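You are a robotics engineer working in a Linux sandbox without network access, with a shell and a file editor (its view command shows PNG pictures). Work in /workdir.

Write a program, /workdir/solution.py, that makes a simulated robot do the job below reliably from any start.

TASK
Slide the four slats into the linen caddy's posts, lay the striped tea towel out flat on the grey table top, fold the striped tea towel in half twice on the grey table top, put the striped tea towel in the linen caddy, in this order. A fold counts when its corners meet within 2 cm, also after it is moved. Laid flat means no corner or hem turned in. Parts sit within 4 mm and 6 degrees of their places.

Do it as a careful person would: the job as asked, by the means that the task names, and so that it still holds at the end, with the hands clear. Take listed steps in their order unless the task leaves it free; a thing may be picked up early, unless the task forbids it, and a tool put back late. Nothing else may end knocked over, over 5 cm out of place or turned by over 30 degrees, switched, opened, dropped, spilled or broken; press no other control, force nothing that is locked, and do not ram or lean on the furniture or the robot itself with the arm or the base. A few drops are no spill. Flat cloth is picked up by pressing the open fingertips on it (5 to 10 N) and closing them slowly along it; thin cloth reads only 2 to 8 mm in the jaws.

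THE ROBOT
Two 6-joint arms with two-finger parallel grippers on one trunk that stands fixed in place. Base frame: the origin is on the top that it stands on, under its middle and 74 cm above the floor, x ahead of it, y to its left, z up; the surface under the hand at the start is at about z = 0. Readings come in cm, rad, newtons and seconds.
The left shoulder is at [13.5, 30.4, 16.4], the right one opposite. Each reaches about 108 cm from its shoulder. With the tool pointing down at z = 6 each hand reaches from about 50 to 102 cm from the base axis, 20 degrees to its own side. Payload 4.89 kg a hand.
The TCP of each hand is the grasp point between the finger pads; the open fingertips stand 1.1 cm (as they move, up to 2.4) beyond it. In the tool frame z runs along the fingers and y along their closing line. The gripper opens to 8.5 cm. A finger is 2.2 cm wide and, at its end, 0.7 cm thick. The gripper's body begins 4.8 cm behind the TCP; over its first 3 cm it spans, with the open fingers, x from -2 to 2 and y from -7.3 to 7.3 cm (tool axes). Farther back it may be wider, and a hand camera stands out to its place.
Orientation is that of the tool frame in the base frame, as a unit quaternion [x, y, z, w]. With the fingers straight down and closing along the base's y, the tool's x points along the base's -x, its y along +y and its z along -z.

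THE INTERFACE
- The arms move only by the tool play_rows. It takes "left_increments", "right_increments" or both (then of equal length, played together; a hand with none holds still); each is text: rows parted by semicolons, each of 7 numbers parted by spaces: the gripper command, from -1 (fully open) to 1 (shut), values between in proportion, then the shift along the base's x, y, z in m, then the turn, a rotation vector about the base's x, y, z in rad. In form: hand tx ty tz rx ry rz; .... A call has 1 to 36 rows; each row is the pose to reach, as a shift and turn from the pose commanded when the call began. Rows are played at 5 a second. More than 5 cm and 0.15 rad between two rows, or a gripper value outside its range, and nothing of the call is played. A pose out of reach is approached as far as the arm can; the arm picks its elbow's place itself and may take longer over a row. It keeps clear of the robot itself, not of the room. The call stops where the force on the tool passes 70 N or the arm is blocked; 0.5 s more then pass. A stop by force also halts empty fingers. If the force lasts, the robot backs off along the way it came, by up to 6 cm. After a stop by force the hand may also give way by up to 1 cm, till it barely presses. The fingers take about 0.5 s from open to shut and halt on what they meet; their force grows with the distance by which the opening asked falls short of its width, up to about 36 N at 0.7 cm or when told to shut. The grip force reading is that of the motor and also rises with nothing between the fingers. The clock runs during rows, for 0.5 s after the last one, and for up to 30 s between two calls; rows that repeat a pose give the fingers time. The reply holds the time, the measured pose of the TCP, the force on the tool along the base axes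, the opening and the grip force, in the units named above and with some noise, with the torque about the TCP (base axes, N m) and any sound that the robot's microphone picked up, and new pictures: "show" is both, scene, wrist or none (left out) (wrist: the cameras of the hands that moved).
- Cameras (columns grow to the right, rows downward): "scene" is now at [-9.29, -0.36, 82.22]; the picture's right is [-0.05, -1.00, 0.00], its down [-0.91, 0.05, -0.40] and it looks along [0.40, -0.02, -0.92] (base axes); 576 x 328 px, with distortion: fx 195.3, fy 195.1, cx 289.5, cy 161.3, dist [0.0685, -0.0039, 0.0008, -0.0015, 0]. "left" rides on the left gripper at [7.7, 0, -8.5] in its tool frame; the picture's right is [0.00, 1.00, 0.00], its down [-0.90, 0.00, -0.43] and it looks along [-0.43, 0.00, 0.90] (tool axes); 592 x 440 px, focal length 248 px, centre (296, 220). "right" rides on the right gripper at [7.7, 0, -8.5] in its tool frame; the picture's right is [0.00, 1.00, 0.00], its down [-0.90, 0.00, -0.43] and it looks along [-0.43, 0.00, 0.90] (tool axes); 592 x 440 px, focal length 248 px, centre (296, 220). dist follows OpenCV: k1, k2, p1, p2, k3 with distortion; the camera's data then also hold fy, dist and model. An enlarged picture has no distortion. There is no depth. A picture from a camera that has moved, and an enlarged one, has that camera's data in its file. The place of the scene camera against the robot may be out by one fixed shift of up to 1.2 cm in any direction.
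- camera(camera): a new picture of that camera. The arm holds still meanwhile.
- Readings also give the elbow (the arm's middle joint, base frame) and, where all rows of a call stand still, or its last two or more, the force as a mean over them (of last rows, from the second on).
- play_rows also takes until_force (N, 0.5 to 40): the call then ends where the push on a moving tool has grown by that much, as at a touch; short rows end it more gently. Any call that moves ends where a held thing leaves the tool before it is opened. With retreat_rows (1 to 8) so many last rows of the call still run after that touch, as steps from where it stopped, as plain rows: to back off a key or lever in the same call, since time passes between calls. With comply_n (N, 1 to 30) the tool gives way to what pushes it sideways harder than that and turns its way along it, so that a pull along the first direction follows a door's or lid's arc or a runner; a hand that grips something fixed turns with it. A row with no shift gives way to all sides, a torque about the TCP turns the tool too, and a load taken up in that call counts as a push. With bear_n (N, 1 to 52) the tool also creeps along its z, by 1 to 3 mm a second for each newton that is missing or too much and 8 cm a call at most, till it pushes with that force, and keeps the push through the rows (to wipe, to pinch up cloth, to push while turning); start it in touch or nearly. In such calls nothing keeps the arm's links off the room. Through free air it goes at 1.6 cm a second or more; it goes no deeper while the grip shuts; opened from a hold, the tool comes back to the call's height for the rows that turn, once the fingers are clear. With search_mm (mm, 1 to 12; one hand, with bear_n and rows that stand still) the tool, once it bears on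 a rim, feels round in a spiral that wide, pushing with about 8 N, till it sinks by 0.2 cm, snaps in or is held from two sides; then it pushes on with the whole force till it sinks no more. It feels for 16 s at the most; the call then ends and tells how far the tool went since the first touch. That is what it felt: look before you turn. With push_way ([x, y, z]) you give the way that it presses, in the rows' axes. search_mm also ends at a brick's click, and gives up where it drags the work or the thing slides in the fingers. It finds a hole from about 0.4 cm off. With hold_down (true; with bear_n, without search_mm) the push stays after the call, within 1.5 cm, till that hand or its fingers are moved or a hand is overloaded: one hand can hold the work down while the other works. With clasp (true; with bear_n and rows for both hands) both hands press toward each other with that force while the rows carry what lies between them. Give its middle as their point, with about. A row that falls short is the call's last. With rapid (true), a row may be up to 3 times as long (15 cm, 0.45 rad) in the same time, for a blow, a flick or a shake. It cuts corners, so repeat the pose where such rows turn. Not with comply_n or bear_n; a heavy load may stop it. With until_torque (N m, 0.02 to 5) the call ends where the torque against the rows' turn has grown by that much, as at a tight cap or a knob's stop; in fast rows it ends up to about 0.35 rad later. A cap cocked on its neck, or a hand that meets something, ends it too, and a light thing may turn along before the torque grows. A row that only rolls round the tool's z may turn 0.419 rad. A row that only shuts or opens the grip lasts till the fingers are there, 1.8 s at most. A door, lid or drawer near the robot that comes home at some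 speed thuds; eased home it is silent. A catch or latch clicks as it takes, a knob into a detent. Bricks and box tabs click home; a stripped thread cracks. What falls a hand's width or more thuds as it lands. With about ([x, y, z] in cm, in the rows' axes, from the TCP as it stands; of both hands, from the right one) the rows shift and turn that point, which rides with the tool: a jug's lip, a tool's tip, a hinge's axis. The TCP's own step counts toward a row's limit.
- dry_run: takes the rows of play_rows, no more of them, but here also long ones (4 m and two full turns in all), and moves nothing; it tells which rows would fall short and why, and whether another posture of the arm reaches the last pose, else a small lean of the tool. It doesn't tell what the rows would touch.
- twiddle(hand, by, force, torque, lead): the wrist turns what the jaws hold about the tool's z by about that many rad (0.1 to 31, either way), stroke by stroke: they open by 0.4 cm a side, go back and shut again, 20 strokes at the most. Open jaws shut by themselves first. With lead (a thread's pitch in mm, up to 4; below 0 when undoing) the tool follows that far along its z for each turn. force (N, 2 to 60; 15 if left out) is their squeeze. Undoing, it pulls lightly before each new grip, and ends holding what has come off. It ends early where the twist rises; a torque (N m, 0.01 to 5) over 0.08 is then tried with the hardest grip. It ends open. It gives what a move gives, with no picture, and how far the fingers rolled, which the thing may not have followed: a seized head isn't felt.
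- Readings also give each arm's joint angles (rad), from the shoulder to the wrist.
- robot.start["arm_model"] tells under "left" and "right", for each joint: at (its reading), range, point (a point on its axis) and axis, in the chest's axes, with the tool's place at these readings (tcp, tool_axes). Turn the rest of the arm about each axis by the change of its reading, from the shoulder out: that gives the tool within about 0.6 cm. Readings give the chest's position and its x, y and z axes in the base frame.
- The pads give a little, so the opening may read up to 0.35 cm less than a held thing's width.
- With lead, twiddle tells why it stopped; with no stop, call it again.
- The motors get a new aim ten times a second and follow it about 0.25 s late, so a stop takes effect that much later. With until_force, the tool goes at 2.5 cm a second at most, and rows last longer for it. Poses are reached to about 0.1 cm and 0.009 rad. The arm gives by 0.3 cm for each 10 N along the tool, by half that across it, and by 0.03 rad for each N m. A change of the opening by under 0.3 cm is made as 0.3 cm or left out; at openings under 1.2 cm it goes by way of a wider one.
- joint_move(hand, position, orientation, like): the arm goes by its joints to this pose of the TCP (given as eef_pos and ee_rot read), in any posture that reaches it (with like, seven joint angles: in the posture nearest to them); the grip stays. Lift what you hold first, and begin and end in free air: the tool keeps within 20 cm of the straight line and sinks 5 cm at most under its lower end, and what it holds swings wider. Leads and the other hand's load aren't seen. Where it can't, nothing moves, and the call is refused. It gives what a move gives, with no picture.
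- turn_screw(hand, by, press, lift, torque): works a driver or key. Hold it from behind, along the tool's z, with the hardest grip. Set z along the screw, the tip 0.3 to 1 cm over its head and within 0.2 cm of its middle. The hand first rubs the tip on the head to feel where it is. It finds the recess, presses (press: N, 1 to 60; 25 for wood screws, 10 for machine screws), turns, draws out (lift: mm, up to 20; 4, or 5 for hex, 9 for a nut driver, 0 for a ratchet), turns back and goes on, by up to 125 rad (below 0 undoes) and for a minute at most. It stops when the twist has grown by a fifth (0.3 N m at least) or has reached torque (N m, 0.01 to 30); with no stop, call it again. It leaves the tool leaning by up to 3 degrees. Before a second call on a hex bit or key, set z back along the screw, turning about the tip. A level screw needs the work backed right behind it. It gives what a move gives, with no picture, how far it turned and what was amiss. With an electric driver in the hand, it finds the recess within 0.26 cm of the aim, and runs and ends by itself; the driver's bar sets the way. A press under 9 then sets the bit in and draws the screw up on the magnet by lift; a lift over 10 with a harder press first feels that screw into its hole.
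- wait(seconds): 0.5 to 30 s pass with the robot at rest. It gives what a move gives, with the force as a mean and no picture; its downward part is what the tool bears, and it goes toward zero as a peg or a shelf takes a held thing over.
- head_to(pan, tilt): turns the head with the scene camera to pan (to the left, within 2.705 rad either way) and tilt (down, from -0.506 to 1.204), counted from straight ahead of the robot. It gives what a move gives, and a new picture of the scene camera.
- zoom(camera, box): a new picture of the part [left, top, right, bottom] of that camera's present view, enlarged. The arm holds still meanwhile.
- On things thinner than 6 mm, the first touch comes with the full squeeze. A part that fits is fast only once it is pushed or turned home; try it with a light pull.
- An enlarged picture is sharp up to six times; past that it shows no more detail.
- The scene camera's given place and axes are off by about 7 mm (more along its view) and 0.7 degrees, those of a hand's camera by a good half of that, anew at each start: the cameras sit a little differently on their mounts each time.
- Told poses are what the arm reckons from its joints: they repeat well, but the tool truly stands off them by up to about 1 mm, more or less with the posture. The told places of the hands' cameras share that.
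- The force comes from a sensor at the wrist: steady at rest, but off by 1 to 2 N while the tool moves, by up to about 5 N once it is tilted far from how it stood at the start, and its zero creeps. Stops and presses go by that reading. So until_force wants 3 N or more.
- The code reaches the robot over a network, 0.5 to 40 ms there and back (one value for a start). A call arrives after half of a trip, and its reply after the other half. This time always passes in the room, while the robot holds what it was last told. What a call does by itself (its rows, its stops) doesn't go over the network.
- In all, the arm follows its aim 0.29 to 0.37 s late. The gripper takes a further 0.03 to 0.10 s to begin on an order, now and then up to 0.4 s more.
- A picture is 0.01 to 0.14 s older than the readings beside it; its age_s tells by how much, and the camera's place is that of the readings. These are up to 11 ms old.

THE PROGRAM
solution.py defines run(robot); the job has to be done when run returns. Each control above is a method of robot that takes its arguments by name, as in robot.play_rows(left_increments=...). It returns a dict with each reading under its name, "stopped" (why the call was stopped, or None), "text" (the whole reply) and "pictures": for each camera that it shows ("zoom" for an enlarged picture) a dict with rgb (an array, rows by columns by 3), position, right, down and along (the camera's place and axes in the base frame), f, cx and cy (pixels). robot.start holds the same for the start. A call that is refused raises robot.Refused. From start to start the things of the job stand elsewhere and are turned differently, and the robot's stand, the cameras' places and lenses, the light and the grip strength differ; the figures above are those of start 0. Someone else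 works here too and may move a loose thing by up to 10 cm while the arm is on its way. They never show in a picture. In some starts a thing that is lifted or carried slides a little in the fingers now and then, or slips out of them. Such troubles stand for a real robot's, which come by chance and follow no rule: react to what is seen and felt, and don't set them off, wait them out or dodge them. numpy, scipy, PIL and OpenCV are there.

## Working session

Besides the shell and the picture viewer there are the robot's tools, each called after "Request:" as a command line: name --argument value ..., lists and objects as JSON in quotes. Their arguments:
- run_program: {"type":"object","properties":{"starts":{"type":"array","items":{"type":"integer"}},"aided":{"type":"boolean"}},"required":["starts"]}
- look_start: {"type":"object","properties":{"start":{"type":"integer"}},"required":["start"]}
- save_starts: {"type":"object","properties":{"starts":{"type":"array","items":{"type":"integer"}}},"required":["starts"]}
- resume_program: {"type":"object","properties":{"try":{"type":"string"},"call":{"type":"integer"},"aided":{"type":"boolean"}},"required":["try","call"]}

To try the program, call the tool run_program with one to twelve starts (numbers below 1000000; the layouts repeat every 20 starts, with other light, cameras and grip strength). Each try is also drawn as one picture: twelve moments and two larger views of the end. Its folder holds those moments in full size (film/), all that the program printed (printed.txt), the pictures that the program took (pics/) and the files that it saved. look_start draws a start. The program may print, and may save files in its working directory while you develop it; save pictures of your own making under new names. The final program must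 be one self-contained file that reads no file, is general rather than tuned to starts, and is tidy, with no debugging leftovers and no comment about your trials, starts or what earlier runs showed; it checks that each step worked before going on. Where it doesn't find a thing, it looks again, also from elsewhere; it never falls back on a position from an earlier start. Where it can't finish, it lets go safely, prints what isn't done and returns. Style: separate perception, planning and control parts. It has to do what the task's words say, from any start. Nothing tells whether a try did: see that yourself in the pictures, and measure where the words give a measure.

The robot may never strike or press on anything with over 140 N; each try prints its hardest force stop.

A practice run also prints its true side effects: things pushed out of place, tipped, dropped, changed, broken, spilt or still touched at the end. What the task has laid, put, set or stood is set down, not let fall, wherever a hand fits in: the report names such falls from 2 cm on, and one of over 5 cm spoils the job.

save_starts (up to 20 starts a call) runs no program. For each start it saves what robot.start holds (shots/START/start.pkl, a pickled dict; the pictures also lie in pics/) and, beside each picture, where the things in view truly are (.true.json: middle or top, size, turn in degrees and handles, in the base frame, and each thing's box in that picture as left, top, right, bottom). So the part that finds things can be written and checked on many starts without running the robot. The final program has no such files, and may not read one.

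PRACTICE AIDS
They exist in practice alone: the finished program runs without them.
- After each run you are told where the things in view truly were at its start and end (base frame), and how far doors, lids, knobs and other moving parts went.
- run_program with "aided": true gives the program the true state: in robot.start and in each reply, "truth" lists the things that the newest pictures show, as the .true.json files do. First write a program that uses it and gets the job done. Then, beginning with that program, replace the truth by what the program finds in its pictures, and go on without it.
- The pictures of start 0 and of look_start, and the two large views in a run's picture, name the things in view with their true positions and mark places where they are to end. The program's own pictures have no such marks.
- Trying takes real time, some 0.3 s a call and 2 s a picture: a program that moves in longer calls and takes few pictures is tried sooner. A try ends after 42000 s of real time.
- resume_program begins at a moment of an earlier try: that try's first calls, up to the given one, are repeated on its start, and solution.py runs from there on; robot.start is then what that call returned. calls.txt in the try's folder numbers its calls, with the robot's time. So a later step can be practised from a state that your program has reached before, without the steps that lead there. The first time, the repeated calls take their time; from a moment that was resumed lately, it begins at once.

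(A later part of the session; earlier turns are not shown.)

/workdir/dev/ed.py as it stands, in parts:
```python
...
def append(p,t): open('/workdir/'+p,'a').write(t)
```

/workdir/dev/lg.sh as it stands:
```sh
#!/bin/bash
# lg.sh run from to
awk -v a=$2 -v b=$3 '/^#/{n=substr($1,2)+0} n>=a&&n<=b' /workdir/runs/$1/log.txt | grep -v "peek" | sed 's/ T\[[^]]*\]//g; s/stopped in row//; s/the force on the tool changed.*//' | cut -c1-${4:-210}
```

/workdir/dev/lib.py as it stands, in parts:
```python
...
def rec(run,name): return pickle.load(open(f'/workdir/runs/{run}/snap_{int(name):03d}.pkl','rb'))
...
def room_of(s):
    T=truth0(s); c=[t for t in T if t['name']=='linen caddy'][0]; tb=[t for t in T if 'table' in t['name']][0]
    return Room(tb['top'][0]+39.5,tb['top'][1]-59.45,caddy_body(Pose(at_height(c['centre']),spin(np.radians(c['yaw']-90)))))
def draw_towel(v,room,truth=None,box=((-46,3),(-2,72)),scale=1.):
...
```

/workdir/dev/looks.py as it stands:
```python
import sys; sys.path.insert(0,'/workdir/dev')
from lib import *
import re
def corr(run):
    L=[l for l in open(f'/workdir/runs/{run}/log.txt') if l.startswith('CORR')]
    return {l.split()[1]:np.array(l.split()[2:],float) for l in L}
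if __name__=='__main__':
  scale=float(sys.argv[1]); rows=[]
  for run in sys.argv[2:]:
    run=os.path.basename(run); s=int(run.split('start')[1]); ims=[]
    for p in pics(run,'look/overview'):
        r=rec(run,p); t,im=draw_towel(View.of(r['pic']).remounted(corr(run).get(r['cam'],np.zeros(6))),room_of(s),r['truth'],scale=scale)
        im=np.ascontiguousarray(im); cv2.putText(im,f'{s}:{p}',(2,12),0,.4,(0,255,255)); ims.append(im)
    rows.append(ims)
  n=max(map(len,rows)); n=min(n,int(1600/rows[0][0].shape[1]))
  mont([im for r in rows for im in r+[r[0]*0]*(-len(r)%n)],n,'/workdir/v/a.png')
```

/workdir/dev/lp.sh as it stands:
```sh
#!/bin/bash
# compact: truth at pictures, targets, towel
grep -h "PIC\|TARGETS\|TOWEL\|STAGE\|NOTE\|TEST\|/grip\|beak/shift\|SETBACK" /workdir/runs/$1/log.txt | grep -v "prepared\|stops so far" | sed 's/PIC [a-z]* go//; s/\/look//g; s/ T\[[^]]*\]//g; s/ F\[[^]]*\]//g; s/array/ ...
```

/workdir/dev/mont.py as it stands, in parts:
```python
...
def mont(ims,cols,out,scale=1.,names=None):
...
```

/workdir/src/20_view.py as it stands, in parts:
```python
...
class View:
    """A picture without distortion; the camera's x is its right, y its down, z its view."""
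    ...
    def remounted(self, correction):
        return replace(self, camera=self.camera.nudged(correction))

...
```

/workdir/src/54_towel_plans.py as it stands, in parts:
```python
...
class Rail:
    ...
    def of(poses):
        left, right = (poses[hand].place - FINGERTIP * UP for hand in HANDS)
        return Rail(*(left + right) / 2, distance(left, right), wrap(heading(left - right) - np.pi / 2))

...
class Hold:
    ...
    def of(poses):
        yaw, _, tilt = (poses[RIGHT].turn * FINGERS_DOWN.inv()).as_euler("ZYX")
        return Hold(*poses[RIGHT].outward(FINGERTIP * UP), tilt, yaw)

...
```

View /workdir/v/a.png

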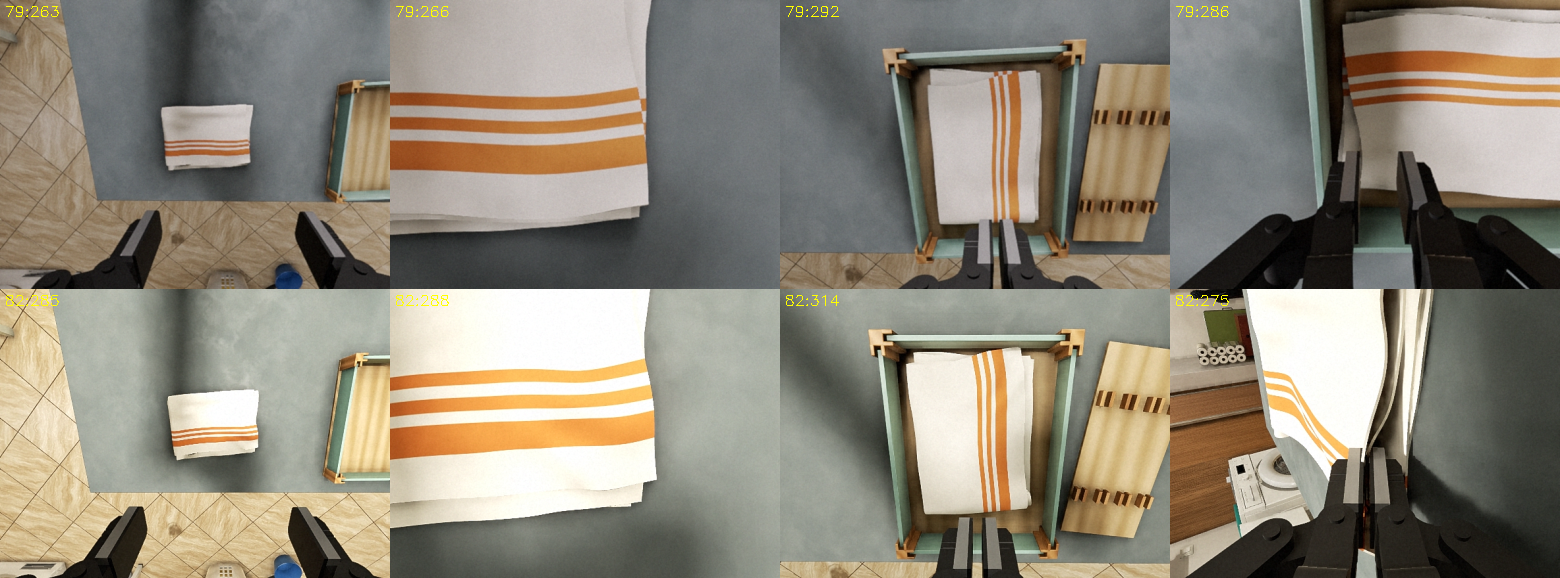

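```bash
cd /workdir; for s in 72 73 74 81; do echo == $s; bash dev/lp.sh 058_start$s 330 | sed -n '/STAGE slats/,$p' | grep -v "/grip" | awk '/^TOWEL/{ if ($3>0.85) {print p; print}} {p=$0}' | sed 's/oblong.*\]\] //; s/\/spread\/overview//'; done; python3 dev/looks.py 0.4 runs/058_start72 runs/058_start73 runs/058_start74 runs/058_start81
```

```text
== 72
#192  ([[37.5, -54.4, 1.3], [67.2, -54.2, 1.2], [68.2, -10.4, 0.3], [37.4, -9.2, 1.4]], 0.95, 2.1)
TOWEL  area 0.98 size [31.36 44.58 30.61 46.29] uneven 1.6 [([37.4, -54.8], 1.01), ([67.8, -54.7], 1.01), ([68.4, -10.3], 1.02), ([37.3, -8.7], 0.99)]
#214  ([[38.4, -53.9, 1.0], [68.2, -52.7, 1.2], [67.9, -9.1, 0.5], [37.5, -9.1, 1.2]], 0.93, 2.5)
TOWEL  area 0.95 size [30.74 44.23 30.75 45.71] uneven 2.1 [([38.2, -54.1], 1.03), ([68.8, -52.9], 0.99), ([68.0, -8.9], 1.03), ([37.5, -8.6], 1.03)]
#235  ([[38.8, -54.0, 1.0], [68.0, -52.5, 1.2], [68.0, -8.6, 0.5], [37.3, -9.5, 0.7]], 0.92, 2.5)
TOWEL  area 0.96 size [31.09 44.74 30.21 45.41] uneven 2.0 [([38.6, -54.4], 1.03), ([68.6, -52.9], 0.99), ([68.2, -8.4], 1.04), ([37.3, -9.2], 1.0)]
#260  ([[39.1, -54.2, 1.1], [68.1, -52.9, 1.2], [68.3, -8.7, 0.1], [37.6, -8.9, 0.6]], 0.94, 2.3)
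TOWEL  area 0.96 size [30.69 44.74 29.7  46.13] uneven 1.8 [([39.0, -54.5], 1.04), ([68.5, -53.2], 0.98), ([68.2, -8.7], 1.01), ([37.8, -8.6], 1.03)]
#283  ([[38.9, -54.6, 1.1], [68.0, -52.9, 1.2], [67.5, -9.8, 0.1], [37.6, -9.3, 0.1]], 0.91, 2.4)
TOWEL  area 0.93 size [29.59 44.93 29.92 46.  ] uneven 2.3 [([38.9, -55.0], 1.04), ([68.6, -53.2], 0.96), ([37.7, -9.2], 1.02)]
== 73
#321  ([[63.0, -60.0, 0.3], [33.2, -60.1, 1.4], [32.1, -15.5, 1.6], [61.9, -14.5, 1.5]], 0.98, 1.6)
TOWEL  area 1.01 size [30.78 47.06 30.43 45.64] uneven 1.7 [([33.2, -60.7], 1.03), ([62.5, -14.0], 1.01), ([31.9, -15.1], 1.02)]
#343  ([[62.5, -59.3, 0.4], [32.5, -58.4, 1.3], [33.2, -13.9, 1.1], [63.4, -13.8, 0.7]], 0.98, 1.7)
TOWEL  area 1.01 size [30.87 46.79 30.61 45.52] uneven 1.8 [([32.3, -58.9], 1.03), ([63.7, -13.6], 0.85), ([33.1, -13.6], 1.03)]
== 74
#208  ([[63.9, -10.3, 0.5], [39.1, -12.2, 0.2], [35.1, -56.1, 1.3], [65.4, -55.8, 0.1]], 0.88, 2.5)
TOWEL  area 0.91 size [27.74 45.98 30.74 44.49] uneven 1.8 [([34.8, -56.4], 0.9), ([65.3, -55.7], 1.07), ([64.1, -10.0], 1.01)]
#228  ([[39.5, -8.6, 0.1], [63.4, -10.9, 0.9], [63.4, -55.5, 0.1], [37.2, -54.0, 0.9]], 0.9, 1.8)
TOWEL  area 0.94 size [27.45 46.79 28.75 45.79] uneven 1.6 [([37.1, -54.1], 0.96), ([39.6, -8.5], 1.02)]
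#250  ([[36.9, -9.0, 0.1], [60.5, -7.7, 0.6], [64.0, -52.7, 0.1], [38.9, -53.9, 0.7]], 0.88, 1.6)
TOWEL  area 0.91 size [26.68 46.58 28.33 46.23] uneven 1.4 [([38.8, -54.0], 0.99), ([63.4, -7.1], 0.87)]
== 81
```

View /workdir/v/a.png

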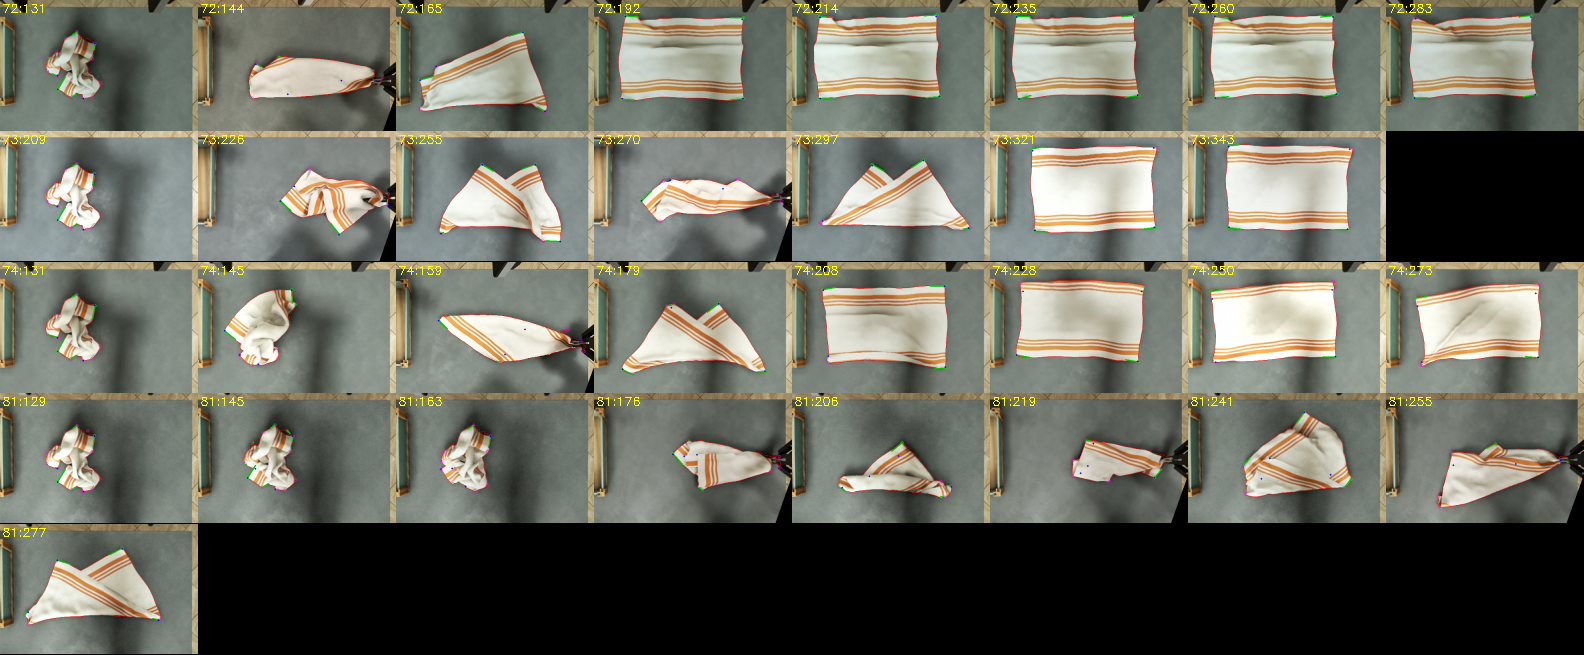

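```bash
cd /workdir && grep "first_hold\|> pinch" runs/058_start81/log.txt | head -12 | cut -c1-150; bash dev/lg.sh 058_start81 130 142 170 | grep "^#"; grep -h "> pinch" runs/05[678]*/log.txt | cut -c1-15 | sort | uniq -c; cd dev; python3 - <<'E'
from looks import *
ims=[]
for run,p,box in (('058_start73',321,((-14,2),(4,22))),('058_start73',343,((-14,2),(4,22))),('058_start81',129,((-40,-24),(40,58))),('058_start81',145,((-40,-24),(40,58)))):
    r=rec(run,p); t,im=draw_towel(View.of(r['pic']).remounted(corr(run)[r['cam']]),room_of(int(run[-2:])),r['truth'],box=box); ims.append(cv2.resize(im,None,fx=3,fy=3,interpolation=cv2.INTER_CUBIC))
    print([(c.place.round(1).tolist(),c.hem.round(2).tolist(),c.edge.round(2).tolist(),round(c.score,2)) for c in t.corners if c.place[0]>55 and c.place[1]<-50])
mont(ims,4,'/workdir/v/a.png')
E
```

```text
  > first_hold [right, Corner([36.1, -20.31], [0.86, -0.51], [-0.54, -0.84], 1.069, 0.945)] (0.0s)
  > pinch False (0.0s)
  > pinch False (0.0s)
  > first_hold [right, Corner([37.57, -17.27], [0.85, -0.52], [-0.54, -0.84], 1.055, 0.743)] (0.0s)
  > pinch False (0.0s)
  > pinch False (0.0s)
  > first_hold [right, Corner([53.14, -34.0], [-0.99, 0.15], [0.53, 0.85], 0.687, 1.000)] (0.0s)
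  > pinch True (0.1s)
  > pinch True (0.1s)
  > first_hold [right, Corner([50.64, -39.88], [-0.63, 0.78], [-0.64, -0.77], 1.005, 0.999)] (0.0s)
  > pinch True (0.0s)
  > pinch True (0.1s)
#130 t=198.8 go/spread/take_up/travel/move/complete | l [48.01, 53.97, 30.02] y0.0 F[0.5, 0.5, 0.1] op8.52 | r [47.96, -41.95, 30.04] y-0.0 F[-0.3, 0.8, 0.3] op8.52 
#131 t=202.2 d/take_up/take_corner/pinch/travel/move/complete | r [36.58, -21.96, 3.96] y-30.9 F[-0.5, 0.5, 0.7] op3.63 
#132 t=204.3 go/spread/take_up/take_corner/pinch/touch/push | r [36.61, -21.95, 2.45] y-30.9 F[-0.9, 0.3, 1.7] op3.69 STOP  7 (right hand): 
#133 t=211.9 go/spread/take_up/take_corner/pinch | r [36.58, -21.96, 2.54] y-30.9 F[-0.7, 0.2, 5.3] op0.0 
#134 t=212.8 ad/take_up/take_corner/pinch/shift/move/complete | r [36.54, -21.99, 4.35] y-30.9 F[-0.3, 0.2, -0.1] op0.0 
#135 t=215.0 d/take_up/take_corner/pinch/travel/move/complete | r [36.87, -23.14, 3.92] y-30.9 F[-0.9, 0.3, 0.6] op4.65 
#136 t=217.0 go/spread/take_up/take_corner/pinch/touch/push | r [36.86, -23.16, 2.44] y-30.9 F[-1.1, 0.5, 3.1] op4.65 STOP  7 (right hand): 
#137 t=220.7 go/spread/take_up/take_corner/pinch | r [36.85, -23.16, 2.68] y-31.1 F[-0.7, 0.2, 3.3] op0.0 
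#138 t=221.5 ad/take_up/take_corner/pinch/shift/move/complete | r [36.82, -23.19, 4.52] y-31.1 F[-0.2, 0.9, -0.6] op0.0 
#139 t=222.8 go/spread/let_go/grip | l [48.0, 53.97, 30.02] y0.0 F[0.3, 1.3, 0.4] op3.6 
#140 t=223.7 go/spread/let_go/travel/move/complete | l [48.0, 53.97, 30.02] y0.0 F[0.0, 1.3, 0.7] op3.6 
#141 t=225.0 go/spread/let_go/grip | r [36.82, -23.19, 4.56] y-31.1 F[-0.6, 0.7, -0.2] op3.6 
#142 t=228.3 go/spread/let_go/travel/move/complete | r [47.98, -41.98, 29.94] y-0.1 F[-0.2, 1.0, -0.3] op3.6 
     27   > pinch False
    192   > pinch True 
[([63.0, -61.0], [-0.98, 0.21], [0.0, 1.0], np.float64(0.0))]
[([62.5, -60.3], [-0.97, 0.25], [0.05, 1.0], np.float64(0.0))]
[]
[]
```

View /workdir/v/a.png

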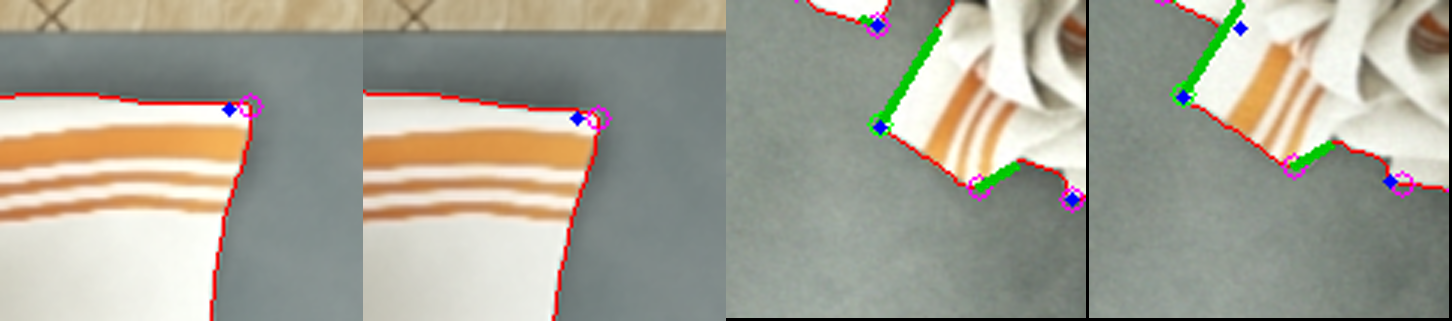

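```bash
cd /workdir && ls && wc -l src/* && cat src/00_head.py src/10_geometry.py src/20_view.py
```

```text
__pycache__
build.sh
dev
old
pics
runs
shots
solution.py
src
start0
v
   53 src/00_head.py
  107 src/10_geometry.py
   63 src/20_view.py
  306 src/30_rigid.py
  192 src/40_cloth.py
   92 src/50_poses.py
   81 src/52_slat_plans.py
  179 src/54_towel_plans.py
  131 src/60_control.py
  145 src/70_survey.py
  177 src/72_slats.py
  265 src/74_towel.py
 1791 total
"""Build the linen caddy, then spread, fold and stow the tea towel.

Lengths are in cm and angles in rad, in the robot's base frame, unless a name says otherwise.
The file has five parts: geometry, perception, planning, control and the job itself.
"""
import itertools
from collections import Counter
from dataclasses import astuple, dataclass, replace

import cv2
import numpy as np
from scipy import ndimage
from scipy.optimize import least_squares
from scipy.spatial.transform import Rotation

LEFT, RIGHT = "left", "right"
HANDS = (LEFT, RIGHT)
OTHER = {LEFT: RIGHT, RIGHT: LEFT}
UP = np.array([0.0, 0.0, 1.0])

# The arms.
SIDE = {LEFT: 1.0, RIGHT: -1.0}
ARM_BASE = {LEFT: np.array([6.0, 42.0]), RIGHT: np.array([6.0, -42.0])}
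ARM_LENGTH = 80.0
WRIST_OFFSET = 13.5
WRIST_RANGE = 2.9
LEAST_REACH = 28.0

# The gripper and its camera, in the tool frame.
FINGERS_DOWN = Rotation.from_quat([0.0, 1.0, 0.0, 0.0])
FULL_OPENING = 8.5
FINGERTIP = 2.45
FINGER_HALF_WIDTH = 1.1
CAMERA_PLACE = np.array([7.7, 0.0, -8.5])
CAMERA_AXES = np.array([[0.0, 1.0, 0.0], [-0.9028, 0.0, -0.43], [-0.43, 0.0, 0.9028]])
CLEAR_SIGHT = np.array([-0.15, 0.0, 0.9887])

# The caddy (x along its long side) and its slats.
CADDY_HALF = np.array([14.75, 11.75])
CADDY_FLOOR = 0.8
POST_TOP = 6.4
POST_PLACE = np.array([13.97, 10.97])
POST_HALF = 0.78
SLOT_HALF = 0.37
SLOT_DEPTH = 1.0
LONG_SLAT, SHORT_SLAT = 25.9, 19.9
SLAT_HEIGHT = 5.0
SLAT_THICKNESS = 0.6
SLAT_TOP = CADDY_FLOOR + SLAT_HEIGHT
EDGE_RADIUS = 0.03

# The towel; its stripes run along the long hems.
TOWEL_LONG, TOWEL_SHORT = 46.0, 30.8


# ======================================================================================
# Geometry
# ======================================================================================

def unit(vector):
    vector = np.asarray(vector, float)
    return vector / np.maximum(np.linalg.norm(vector, axis=-1, keepdims=True), 1e-9)


def distance(a, b):
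    return float(np.linalg.norm(np.subtract(a, b)))


def heading(vector):
    return float(np.arctan2(vector[1], vector[0]))


def direction(angle):
    return np.array([np.cos(angle), np.sin(angle)])


def left_of(vector):
    return np.array([-vector[1], vector[0]])


def at_height(xy, z=0.0):
    return np.array([xy[0], xy[1], z], float)


def wrap(angle, period=2 * np.pi):
    return (angle + period / 2) % period - period / 2


def spin(angle):
    return Rotation.from_rotvec(angle * UP)


def main_axis(points):
    return np.linalg.eigh(np.cov(points.T))[1][:, -1]


def block(middle, half, top):
    """The eight corners of an upright block that stands on the table."""
    signs = itertools.product((-1, 1), (-1, 1), (0, 1))
    return np.array([[middle[0] + a * half[0], middle[1] + b * half[1], c * top] for a, b, c in signs])


@dataclass(frozen=True)
class Pose:
    place: np.ndarray
    turn: Rotation

    @property
    def yaw(self):
        return heading(self.turn.apply([1.0, 0.0, 0.0]))

    def outward(self, points):
        """From this frame to the base frame."""
        return self.turn.apply(points) + self.place

    def inward(self, points):
        """From the base frame to this frame."""
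        return self.turn.inv().apply(np.asarray(points) - self.place)

    def shifted(self, shift):
        return Pose(self.place + shift, self.turn)

    def nudged(self, change):
        """Moved by a shift and a rotation vector, both in its own axes."""
        return Pose(self.outward(change[:3]), self.turn * Rotation.from_rotvec(change[3:]))

    def near(self, other, length, angle):
        return distance(self.place, other.place) < length and (self.turn * other.turn.inv()).magnitude() < angle

    def inverse(self):
        return Pose(self.inward(np.zeros(3)), self.turn.inv())

    def __mul__(self, other):
        return Pose(self.outward(other.place), self.turn * other.turn)


@dataclass(frozen=True)
class Grid:
    """A map of the table from above: rows run along x and columns along y."""
    low: tuple
    high: tuple
    cell: float

    @property
    def shape(self):
        return tuple(int(round((b - a) / self.cell)) for a, b in zip(self.low, self.high))

    def places(self, cells):
        return np.add(self.low, np.asarray(cells, float) * self.cell)

    def cells(self, places):
        return (np.asarray(places, float)[..., :2] - self.low) / self.cell

    def points(self, z):
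        flat = self.places(np.moveaxis(np.indices(self.shape), 0, -1))
        return np.dstack([flat, np.full(self.shape, z)])

    def sample(self, image, places):
        cells = np.moveaxis(self.cells(places), -1, 0)
        return ndimage.map_coordinates(image.astype(np.float32), cells, order=1)


# ======================================================================================
# Perception: pictures
# ======================================================================================

@dataclass(frozen=True)
class View:
    """A picture without distortion; the camera's x is its right, y its down, z its view."""
    rgb: np.ndarray
    camera: Pose
    focal: float
    centre: np.ndarray

    @staticmethod
    def of(picture):
        axes = np.array([picture["right"], picture["down"], picture["along"]], float)
        camera = Pose(np.array(picture["position"], float), Rotation.from_matrix(axes.T))
        centre = np.array([picture["cx"], picture["cy"]], float) - 0.5
        return View(np.asarray(picture["rgb"]), camera, float(picture["f"]), centre)

    @property
    def size(self):
        return np.array(self.rgb.shape[1::-1])

    def remounted(self, correction):
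        return replace(self, camera=self.camera.nudged(correction))

    def pixels(self, points):
        points = np.asarray(points, float)
        local = self.camera.inward(points.reshape(-1, 3)).reshape(points.shape)
        return self.centre + self.focal * local[..., :2] / np.maximum(local[..., 2:], 0.1)

    def shows(self, pixels, margin=0):
        return np.all((pixels >= margin) & (pixels <= self.size - 1 - margin), axis=-1)

    def colours(self, pixels):
        return cv2.remap(self.rgb.astype(np.float32), pixels.astype(np.float32), None,
                         cv2.INTER_LINEAR, borderMode=cv2.BORDER_REPLICATE)

    def from_above(self, grid, z):
        """The picture laid on a level plane, and the cells that it covers."""
        pixels = self.pixels(grid.points(z))
        return self.colours(pixels), self.shows(pixels)


LIGHTNESS, WARMTH, GREENNESS = range(3)


def tones(rgb):
    """Lightness, warmth (red over blue) and greenness, on a logarithmic scale."""
    red, green, blue = np.moveaxis(np.log(rgb + 12.0), -1, 0)
    return np.stack([(red + green + blue) / 3, red - blue, green - (0.7 * red + 0.3 * blue)], -1)


def tones_against_table(rgb, seen=None):
    """Tones of a picture, counted from those of the table, which is its commonest greyish colour."""
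    tone = tones(cv2.GaussianBlur(rgb.astype(np.float32), (0, 0), 0.7))
    samples = tone.reshape(-1, 3) if seen is None else tone[seen]
    counts, bins = np.histogram(samples[:, WARMTH], np.arange(-0.4, 0.25, 0.02))
    warmth = bins[np.argmax(ndimage.uniform_filter1d(counts, 3))] + 0.01
    table = samples[np.abs(samples[:, WARMTH] - warmth) < 0.06]
    return tone - np.median(table if len(table) else samples, axis=0)
```

```bash
cd /workdir && cat src/54_towel_plans.py
```

```text
# ======================================================================================
# Planning: the towel
# ======================================================================================

PINCH_OPENING = 3.6
PINCH_DEPTH = 1.2
PINCH_ASIDE = 1.3
PINCH_RADIUS = 31.0
CREASE_OPENING = 4.6
CREASE_ASIDE = 2.2
HANDS_APART = 17.0
CADDY_BERTH = 4.0
SLIDING_OPENING = 7.5
EDGE_TILT = 1.3


def tip_pose(place, height, yaw):
    """Fingers down, with their tips so high over this place."""
    return hand_pose(at_height(place, height + FINGERTIP), yaw)


def hand_yaw(pose):
    return wrap(pose.yaw + np.pi)


@dataclass(frozen=True)
class Rail:
    """A stance of both hands: side by side round a point at their tips' height, with their cameras outside."""
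    x: float
    y: float
    z: float
    span: float
    turn: float = 0.0

    @staticmethod
    def of(poses):
        left, right = (poses[hand].place - FINGERTIP * UP for hand in HANDS)
        return Rail(*(left + right) / 2, distance(left, right), wrap(heading(left - right) - np.pi / 2))

    def poses(self):
        half = self.span / 2 * left_of(direction(self.turn))
        return {hand: tip_pose((self.x, self.y) + SIDE[hand] * half, self.z, self.turn - SIDE[hand] * np.pi / 2)
                for hand in HANDS}


@dataclass(frozen=True)
class Hold:
    """A stance of the right hand: the place of its tips, and how far the fingers point left instead of down."""
    x: float
    y: float
    z: float
    tilt: float = 0.0
    yaw: float = 0.0

    @staticmethod
    def of(poses):
        yaw, _, tilt = (poses[RIGHT].turn * FINGERS_DOWN.inv()).as_euler("ZYX")
        return Hold(*poses[RIGHT].outward(FINGERTIP * UP), tilt, yaw)

    def poses(self):
        turn = Rotation.from_euler("ZX", [self.yaw, self.tilt]) * FINGERS_DOWN
        return {RIGHT: Pose((self.x, self.y, self.z) - turn.apply(FINGERTIP * UP), turn)}


def stance_paths(stances, step):
    """Paths from stance to stance, going at most so many cm in a row."""
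    def between(first, last, parts):
        return [type(first)(*(1 - part) * np.array(astuple(first)) + part * np.array(astuple(last))).poses()
                for part in parts]

    stages = []
    for first, last in zip(stances, stances[1:]):
        rough = between(first, last, np.linspace(0.0, 1.0, 7))
        stride = max(max(distance(a[hand].place, b[hand].place), 32 * (a[hand].turn * b[hand].turn.inv()).magnitude())
                     for a, b in zip(rough, rough[1:]) for hand in a)
        stages += between(first, last, eased(6 * stride / step))
    return {hand: [stage[hand] for stage in stages] for hand in stages[0]}


def corner_pinch(hand, corner, deeper=0.0):
    """A true corner is taken by its hem; any other is squeezed from both sides."""
    if corner.is_true:
        across = left_of(corner.hem) * np.sign(left_of(corner.hem) @ corner.edge)
        place, yaw = corner.place + PINCH_ASIDE * corner.hem + PINCH_DEPTH * across, heading(corner.hem)
    else:
        place, yaw = corner.place + 2.0 * corner.inward, heading(corner.inward)
    twist = wrist_angle(hand, place, yaw)
    yaw += np.clip(twist, 0.1 - WRIST_RANGE, WRIST_RANGE - 0.1) - twist
    return tip_pose(place + deeper * corner.inward, 0.0, yaw)


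def can_pinch(hand, corner, room):
    pose = corner_pinch(hand, corner)
    fingers = pose.outward(finger_skin(CREASE_OPENING))
    return (distance(pose.place[:2], ARM_BASE[hand]) > PINCH_RADIUS - 1.0 and within_reach(hand, pose.place + 8.0 * UP)
            and pose.place[0] < room.far - 0.5 and pose.place[1] > room.right + 0.5
            and min(wall.gap(fingers) for wall in [room.caddy, *slots(room.caddy)]) > 0.2)


def leads_to(corner, place):
    """Whether this is a true corner whose hem may well end at that place."""
    way = place[:2] - corner.place
    return corner.is_true and corner.hem @ unit(way) > 0.8 and -8.0 < np.linalg.norm(way) - TOWEL_LONG < 1.5


def hem_ends(towel, room):
    """The two ends of a hem that lies open, one for each hand; clear corners and the nearer hem are best."""
    pairs = [{LEFT: left, RIGHT: right} for left, right in itertools.permutations(towel.corners, 2)
             if left.place[1] > right.place[1] and (leads_to(left, right.place) or leads_to(right, left.place))
             and towel.hem_shows(left.place, right.place)
             and can_pinch(LEFT, left, room) and can_pinch(RIGHT, right, room)]
    return max(pairs, default=None,
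               key=lambda pair: (pair[LEFT].is_true and pair[RIGHT].is_true, -pair[LEFT].place[0]))


def first_hold(towel, room):
    """The hand and the corner by which a crumpled towel is taken up."""
    choices = [(hand, corner) for hand in HANDS for corner in towel.corners if can_pinch(hand, corner, room)]
    return max(choices, key=lambda choice: (choice[0] == RIGHT, choice[1].score + choice[1].freedom), default=None)


def second_hold(towel, room, hand, held):
    """The corner for the free hand: the other end of the held hem, or else the farthest one."""
    choices = [corner for corner in towel.corners
               if SIDE[hand] * (corner.place[1] - held[1]) > HANDS_APART and can_pinch(hand, corner, room)]
    return max(choices, default=None,
               key=lambda corner: (leads_to(corner, held), distance(corner.place, held[:2]) + 8.0 * corner.is_true))


def hanging_rail(room, span, height):
    """Where the towel hangs free beyond the table's far edge, as far as the left arm reaches."""
    rail = Rail(room.far + 3.0, room.left - CADDY_BERTH - max(span + 2 * PINCH_ASIDE, TOWEL_LONG) / 2, height, span)
    while reach_to_spare(LEFT, rail.poses()[LEFT].place) < 0.0 and rail.x > room.far - 10.0:
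        rail = replace(rail, x=rail.x - 0.5)
    return rail


def spreading_rail(room, span):
    """Where the held hem is laid, so that the towel lies on the table and the right hand can pinch it again."""
    rail = replace(hanging_rail(room, span, 0.5), x=room.far - TOWEL_SHORT - 0.5)
    if span > TOWEL_LONG:
        rail = replace(rail, x=min(rail.x + 4.0, 37.0))
    while (distance(rail.poses()[RIGHT].place[:2], ARM_BASE[RIGHT]) < PINCH_RADIUS + 2.0
           and rail.y - span / 2 > room.right + 5.0):
        rail = replace(rail, y=rail.y - 0.5)
    return rail


def crease_rail(towel):
    """The pinches on the line that halves the flat towel lengthwise."""
    corners = towel.oblong()
    left, right = towel.halfway(*corners[[NEAR_LEFT, FAR_LEFT]]), towel.halfway(*corners[[NEAR_RIGHT, FAR_RIGHT]])
    return Rail(*(left + right) / 2, 0.0, distance(left, right) - 2 * CREASE_ASIDE, heading(left - right) - np.pi / 2)


def edge_slide(towel, corner, inside, goal):
    """The poses between which two fingertips, so far inside one end, slide the towel until that end points
    to the right and has this corner at the goal."""
    corners = towel.oblong()
    ends = [corners[[NEAR_RIGHT, FAR_RIGHT]].mean(axis=0), corners[[NEAR_LEFT, FAR_LEFT]].mean(axis=0)]
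    along = unit(ends[1] - ends[0])
    side = 1.0 if corner == FAR_RIGHT else -1.0
    start = tip_pose(ends[int(side < 0)] + side * inside * along, 0.0, heading(along))
    turned = tip_pose(start.place, 0.0, side * np.pi / 2)
    return start, turned.shifted(at_height(goal) - turned.outward(start.inward(at_height(corners[corner]))))


def scoop_hold(x, edge, width):
    """The stance at this opening in which the lower fingertip is beside the table's right edge."""
    ahead = (FINGERTIP - tip_reach(width)) * np.sin(EDGE_TILT) + width / 2 * np.cos(EDGE_TILT)
    return Hold(x, edge - 0.35 + ahead, 0.3 - 0.14 * width, EDGE_TILT)


def caddy_hold(caddy, along, across, height, tilt=0.0):
    """A stance over the caddy in which the fingers lean toward its far wall."""
    yaw = wrap(caddy.pose.yaw, np.pi)
    return Hold(*caddy.pose.place + spin(yaw).apply([along, across, height]), tilt, yaw - np.pi / 2)
```

```bash
cd /workdir && cat src/74_towel.py
```

```text
# ======================================================================================
# The job: the towel
# ======================================================================================

TUNE = dict(aside=5.5, sway=0.0, stow_aside=6.0)


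def peek(tag=''):
    pass


class ClothHands:
    """The ways in which the hands take hold of cloth, move it and let it go."""

    def __init__(self, arms):
        self.arms = arms

    def holds(self, hand):
        return self.arms.widths[hand] == 0.0 and self.arms.opening(hand) > 0.06

    def check(self, hands):
        if not all(map(self.holds, hands)):
            raise Setback("the towel is not in the fingers")

    def touch(self, hand):
        free = self.arms.force(hand)[2]
        for _ in range(3):
            self.arms.push(hand, -3.0 * UP, 4.0)
            if self.arms.force(hand)[2] > free + 0.9:
                return

    def pinch(self, poses, width=PINCH_OPENING):
        """Press the open fingertips on the cloth and close them along it; tells whether they hold it."""
        arms = self.arms
        arms.travel({hand: pose.shifted(1.5 * UP) for hand, pose in poses.items()}, width=width)
        for hand in poses:
            self.touch(hand)
        widths = np.r_[np.arange(width, 2.6, -0.45), 2.1, 1.4, 0.0]
        rises = [tip_reach(each) - tip_reach(width) - 0.2 + 0.02 * (k % 2) for k, each in enumerate(widths)]
        arms.follow({hand: [arms.aims[hand].shifted(rise * UP) for rise in rises] for hand in poses},
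                    {hand: widths for hand in poses})
        arms.shift(poses, 2.0 * UP)
        return all(map(self.holds, poses))

    def carry(self, *stances, step=2.5):
        self.arms.lead(*stances, step=step)
        self.check(stances[0].poses())

    def pull(self):
        """The force with which the towel draws the two hands together."""
        return (self.arms.force(RIGHT)[1] - self.arms.force(LEFT)[1]) / 2

    def tighten(self, step):
        """Draw the hands apart until the cloth between them is taut; returns their span."""
        self.arms.rest()
        slack, rail = self.pull(), Rail.of(self.arms.aims)
        while rail.span < 51.0 and self.pull() < slack + 1.3:
            rail = replace(rail, span=rail.span + step)
            self.carry(rail)
        return rail.span

    def shake(self, hands):
        swings = 4.8 * np.sin(np.arange(1, 13) * np.pi / 2)
        self.arms.follow({hand: [self.arms.aims[hand].shifted([swing, 0.0, 0.0]) for swing in swings] for hand in hands})
        self.arms.rest(1.5)
        self.check(hands)

    def stroke_off(self, width, length, height):
        """Open both hands, and stroke the cloth that was in them flat toward the robot."""
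        self.arms.grip(HANDS, width)
        low = replace(Rail.of(self.arms.aims), z=height + tip_reach(width) - FINGERTIP)
        self.arms.lead(low, replace(low, x=low.x - length), replace(low, x=low.x - length, z=4.0), step=1.5)

    def slide(self, start, goal):
        """Draw the cloth over the table under the right hand's open fingertips."""
        arms = self.arms
        arms.travel({RIGHT: start.shifted(1.5 * UP)}, width=SLIDING_OPENING)
        self.touch(RIGHT)
        goal = goal.shifted((arms.aims[RIGHT].place[2] - goal.place[2]) * UP)
        stopped = arms.follow(straight_paths(arms.aims, {RIGHT: goal}, 2.0), bear_n=4.0)
        arms.aims[RIGHT] = arms.pose(RIGHT)
        if stopped:
            raise Setback(stopped)

    def scoop(self, x, edge):
        """Take what stands out over the table's right edge by its faces, lifting it from below."""
        arms, widths = self.arms, np.r_[np.arange(7.0, 1.0, -0.8), 0.0]
        holds = [scoop_hold(x, edge, width) for width in widths]
        arms.travel(Hold(x, edge - 8.0, 11.0, 0.75).poses(), width=widths[0])
        arms.lead(replace(holds[0], y=edge - 4.0), holds[0], step=3.5)
        peek('scoop')
        arms.follow({RIGHT: [hold.poses()[RIGHT] for hold in holds]}, {RIGHT: widths})
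        arms.rest()
        self.check([RIGHT])
        peek('gripped')
        return holds[-1]

    def smooth(self, corner, inward, yaw, height):
        """Stroke the right hand's closed fingertips out toward a corner, and press it down."""
        start, end = (tip_pose(corner + inside * inward, height, yaw) for inside in (5.0, 1.0))
        self.arms.travel({RIGHT: start}, width=0.5)
        self.arms.move({RIGHT: end}, step=1.5)
        self.touch(RIGHT)


class TowelFolder:
    """Spreads the towel, folds it twice and lays it in the caddy."""

    def __init__(self, arms, cameras, watch):
        self.arms, self.cameras, self.watch = arms, cameras, watch
        self.hands = ClothHands(arms)
        self.room = None

    def overview(self, hand, y):
        """A picture of the free part of the table; the other hand stays put if it holds the towel."""
        idle = {other: OUT_OF_THE_WAY[other] for other in HANDS if not self.hands.holds(other)}
        self.arms.travel(idle | {hand: viewpoint([43.0, y, 0.0], 0.0, 0.15, 54.0)}, width=FULL_OPENING)
        self.arms.rest()
        return self.cameras.look(hand, block((47.0, self.watch.caddy.pose.place[1] - 46.0), (28.0, 42.0), 0.0))

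    def look(self, hand=RIGHT):
        view = self.overview(hand, self.watch.caddy.pose.place[1] - (41.0 if hand == RIGHT else 21.0))
        self.room = self.room or find_room(view, self.watch.caddy)
        towel = self.room and Towel.seen_in(view, self.room)
        if towel is None:
            raise Setback("the towel is not to be seen")
        return towel

    def spread(self):
        for _ in range(14):
            towel = self.look()
            if towel.lies_flat():
                return towel
            try:
                ends = hem_ends(towel, self.room)
                if ends:
                    self.take_hem(ends)
                else:
                    self.take_up(towel)
                self.lay_out()
            except Setback as setback:
                print(f"Spreading the towel again: {setback}")
                self.let_go()
        raise Setback("the towel doesn't lie flat")

    def take_hem(self, ends):
        self.hands.pinch({hand: corner_pinch(hand, ends[hand]) for hand in HANDS})
        for hand in HANDS:
            if not self.hands.holds(hand):
                self.take_corner(hand, ends[hand])

    def take_corner(self, hand, corner):
        if not (self.hands.pinch({hand: corner_pinch(hand, corner)})
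                or self.hands.pinch({hand: corner_pinch(hand, corner, 1.2)}, CREASE_OPENING)):
            raise Setback("the fingers don't get hold of the towel")

    def take_up(self, towel):
        """Draw the towel out by one corner, so that the other hand finds a second one."""
        choice = first_hold(towel, self.room)
        if choice is None:
            raise Setback("the towel is out of reach")
        holder = choice[0]
        self.arms.travel(OUT_OF_THE_WAY)
        self.take_corner(*choice)
        self.trail(holder)
        corner = second_hold(self.look(OTHER[holder]), self.room, OTHER[holder], self.arms.aims[holder].place)
        if corner is None:
            raise Setback("no second corner is within reach")
        self.take_corner(OTHER[holder], corner)

    def trail(self, hand):
        """Let the towel hang from one hand and draw it out along the table."""
        arms, room = self.arms, self.room
        start, end = np.array([44.0, room.left - 6.0]), np.array([44.0, max(room.right + 4.0, room.left - 60.0)])
        while not within_reach(hand, at_height(end, CLEAR_HEIGHT)):
            end[1] += 1.0
        while reach_to_spare(hand, at_height(start, 58.0)) < 0.0 and start[0] > 25.0:
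            start[0] -= 1.0
        arms.travel({OTHER[hand]: OUT_OF_THE_WAY[OTHER[hand]]})
        arms.move({hand: raised(arms.aims[hand], 22.0)}, {hand: tip_pose(start, 55.0, np.pi / 2)})
        self.hands.shake([hand])
        arms.move({hand: tip_pose(end, 0.6, np.pi / 2)}, step=3.5)

    def lay_out(self):
        """Stretch the towel between the hands and draw it over the far edge onto the table."""
        arms, hands = self.arms, self.hands
        aloft = replace(hanging_rail(self.room, Rail.of(arms.aims).span - 1.0, 36.0), x=48.0)
        arms.move({hand: raised(arms.aims[hand], 18.0) for hand in HANDS}, aloft.poses(), step=3.5)
        span = hands.tighten(0.8)
        hands.carry(replace(aloft, span=span - 0.8))
        hands.shake(HANDS)
        beyond = hanging_rail(self.room, span - 0.4, 31.0)
        hands.carry(beyond, step=3.0)
        arms.rest()
        hands.carry(replace(beyond, x=beyond.x - 2.0, z=18.0), spreading_rail(self.room, beyond.span))
        hands.stroke_off(PINCH_OPENING, 4.5, 0.4)

    def fold_lengthwise(self, towel):
        """Lift the towel by its middle line and draw it over the far edge onto the table."""
        arms, hands, room = self.arms, self.hands, self.room
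        crease = crease_rail(towel)
        hands.pinch(crease.poses(), CREASE_OPENING)
        hands.check(HANDS)
        hands.carry(replace(crease, z=18.0, span=crease.span - 0.4))
        beyond = hanging_rail(room, hands.tighten(0.4), 18.0)
        hands.carry(beyond)
        arms.rest()
        hands.carry(replace(beyond, x=beyond.x - 2.0, z=6.0), replace(beyond, x=room.far - 10.0, z=2.0),
                    replace(beyond, x=room.far - 25.0, z=0.6), step=2.0)
        hands.stroke_off(3.0, 5.0, 0.85)
        return self.look()

    def fold_across(self, strip):
        """Slide the strip's right end over the table's edge, take it there and turn it over onto the left end."""
        arms, hands, edge = self.arms, self.hands, self.room.right
        overhang = 1.7 + np.clip(strip.size()[FAR] - TOWEL_LONG, 0.4, 1.4)
        hands.slide(*edge_slide(strip, FAR_RIGHT, 5.0, (self.room.far - 11.0, edge - overhang)))
        corners = self.look().oblong()
        hold = hands.scoop(corners[FAR_RIGHT][0] - TUNE['aside'], edge)
        depth = hold.y - (edge - overhang)
        laid = Hold(corners[FAR_LEFT][0] - TUNE['aside'], corners[FAR_LEFT][1] - depth, 1.6, -1.05)

        def on_the_way(part, height, tilt, sway=0.0):
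            return Hold(hold.x + part * (laid.x - hold.x) + sway, hold.y + part * (laid.y - hold.y), height, tilt)

        hands.carry(on_the_way(0.2, 10.0, 0.6), on_the_way(0.5, 18.5, 0.0, TUNE['sway']),
                    on_the_way(0.8, 13.0, -0.5, TUNE['sway']), on_the_way(0.96, 5.0, -1.0, TUNE['sway'] / 2), laid, step=2.2)
        peek('laid')
        arms.grip([RIGHT], 1.6)
        arms.lead(replace(laid, y=laid.y + depth + 2.0), step=1.0)
        arms.lead(replace(laid, y=laid.y + depth + 3.0, z=10.0, tilt=-0.5), step=4.0)
        peek('free')
        hands.smooth(corners[FAR_LEFT], unit([-1.0, -1.0]), -np.pi / 4, 1.2)
        return self.look()

    def stow(self, pack):
        """Turn the folded towel round, take its open end and draw it over the caddy's far wall onto the floor."""
        arms, hands, edge = self.arms, self.hands, self.room.right
        corner = (self.room.far - 26.0, edge - 2.8)
        hands.slide(*edge_slide(pack, FAR_LEFT, 7.0, corner))
        hold = hands.scoop(corner[0] + TUNE['stow_aside'], edge)
        hands.carry(Hold(hold.x, edge + 5.0, 10.0, 0.6), Hold(hold.x, edge + 14.0, 29.0))
        peek('hanging')
        caddy, across = self.watch.caddy, TOWEL_SHORT / 4 - TUNE['stow_aside']
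        hands.carry(caddy_hold(caddy, 16.0, -across / 2, 29.0, 0.3), step=3.0)
        hands.carry(caddy_hold(caddy, 15.0, -across / 2, 16.0, 0.3), caddy_hold(caddy, 3.0, across / 2, 8.0, 0.5), step=2.0)
        peek('wall')
        hands.carry(caddy_hold(caddy, -4.0, across, 4.5, 0.5), caddy_hold(caddy, -8.2, across, 3.2, 0.4), step=1.8)
        peek('in')
        arms.grip([RIGHT], 1.8)
        arms.lead(caddy_hold(caddy, -10.0, across, 6.0, 0.4), caddy_hold(caddy, -10.0, across, 11.0), step=1.5)
        peek('free')
        spot = caddy_hold(caddy, -10.0, TOWEL_SHORT / 4, 0.0)
        hands.smooth(np.array([spot.x, spot.y]), direction(spot.yaw + np.pi / 4), spot.yaw, CADDY_FLOOR + 1.2)

    def let_go(self):
        """After a setback: lay down what is still held, and open both hands."""
        arms, holds = self.arms, self.hands.holds
        for hand in sorted(HANDS, key=holds):
            if holds(hand) and not holds(OTHER[hand]) and arms.aims[hand].place[2] > FINGERTIP + 3.0:
                self.trail(hand)
            arms.grip([hand], PINCH_OPENING)
            arms.travel({hand: OUT_OF_THE_WAY[hand]})
```

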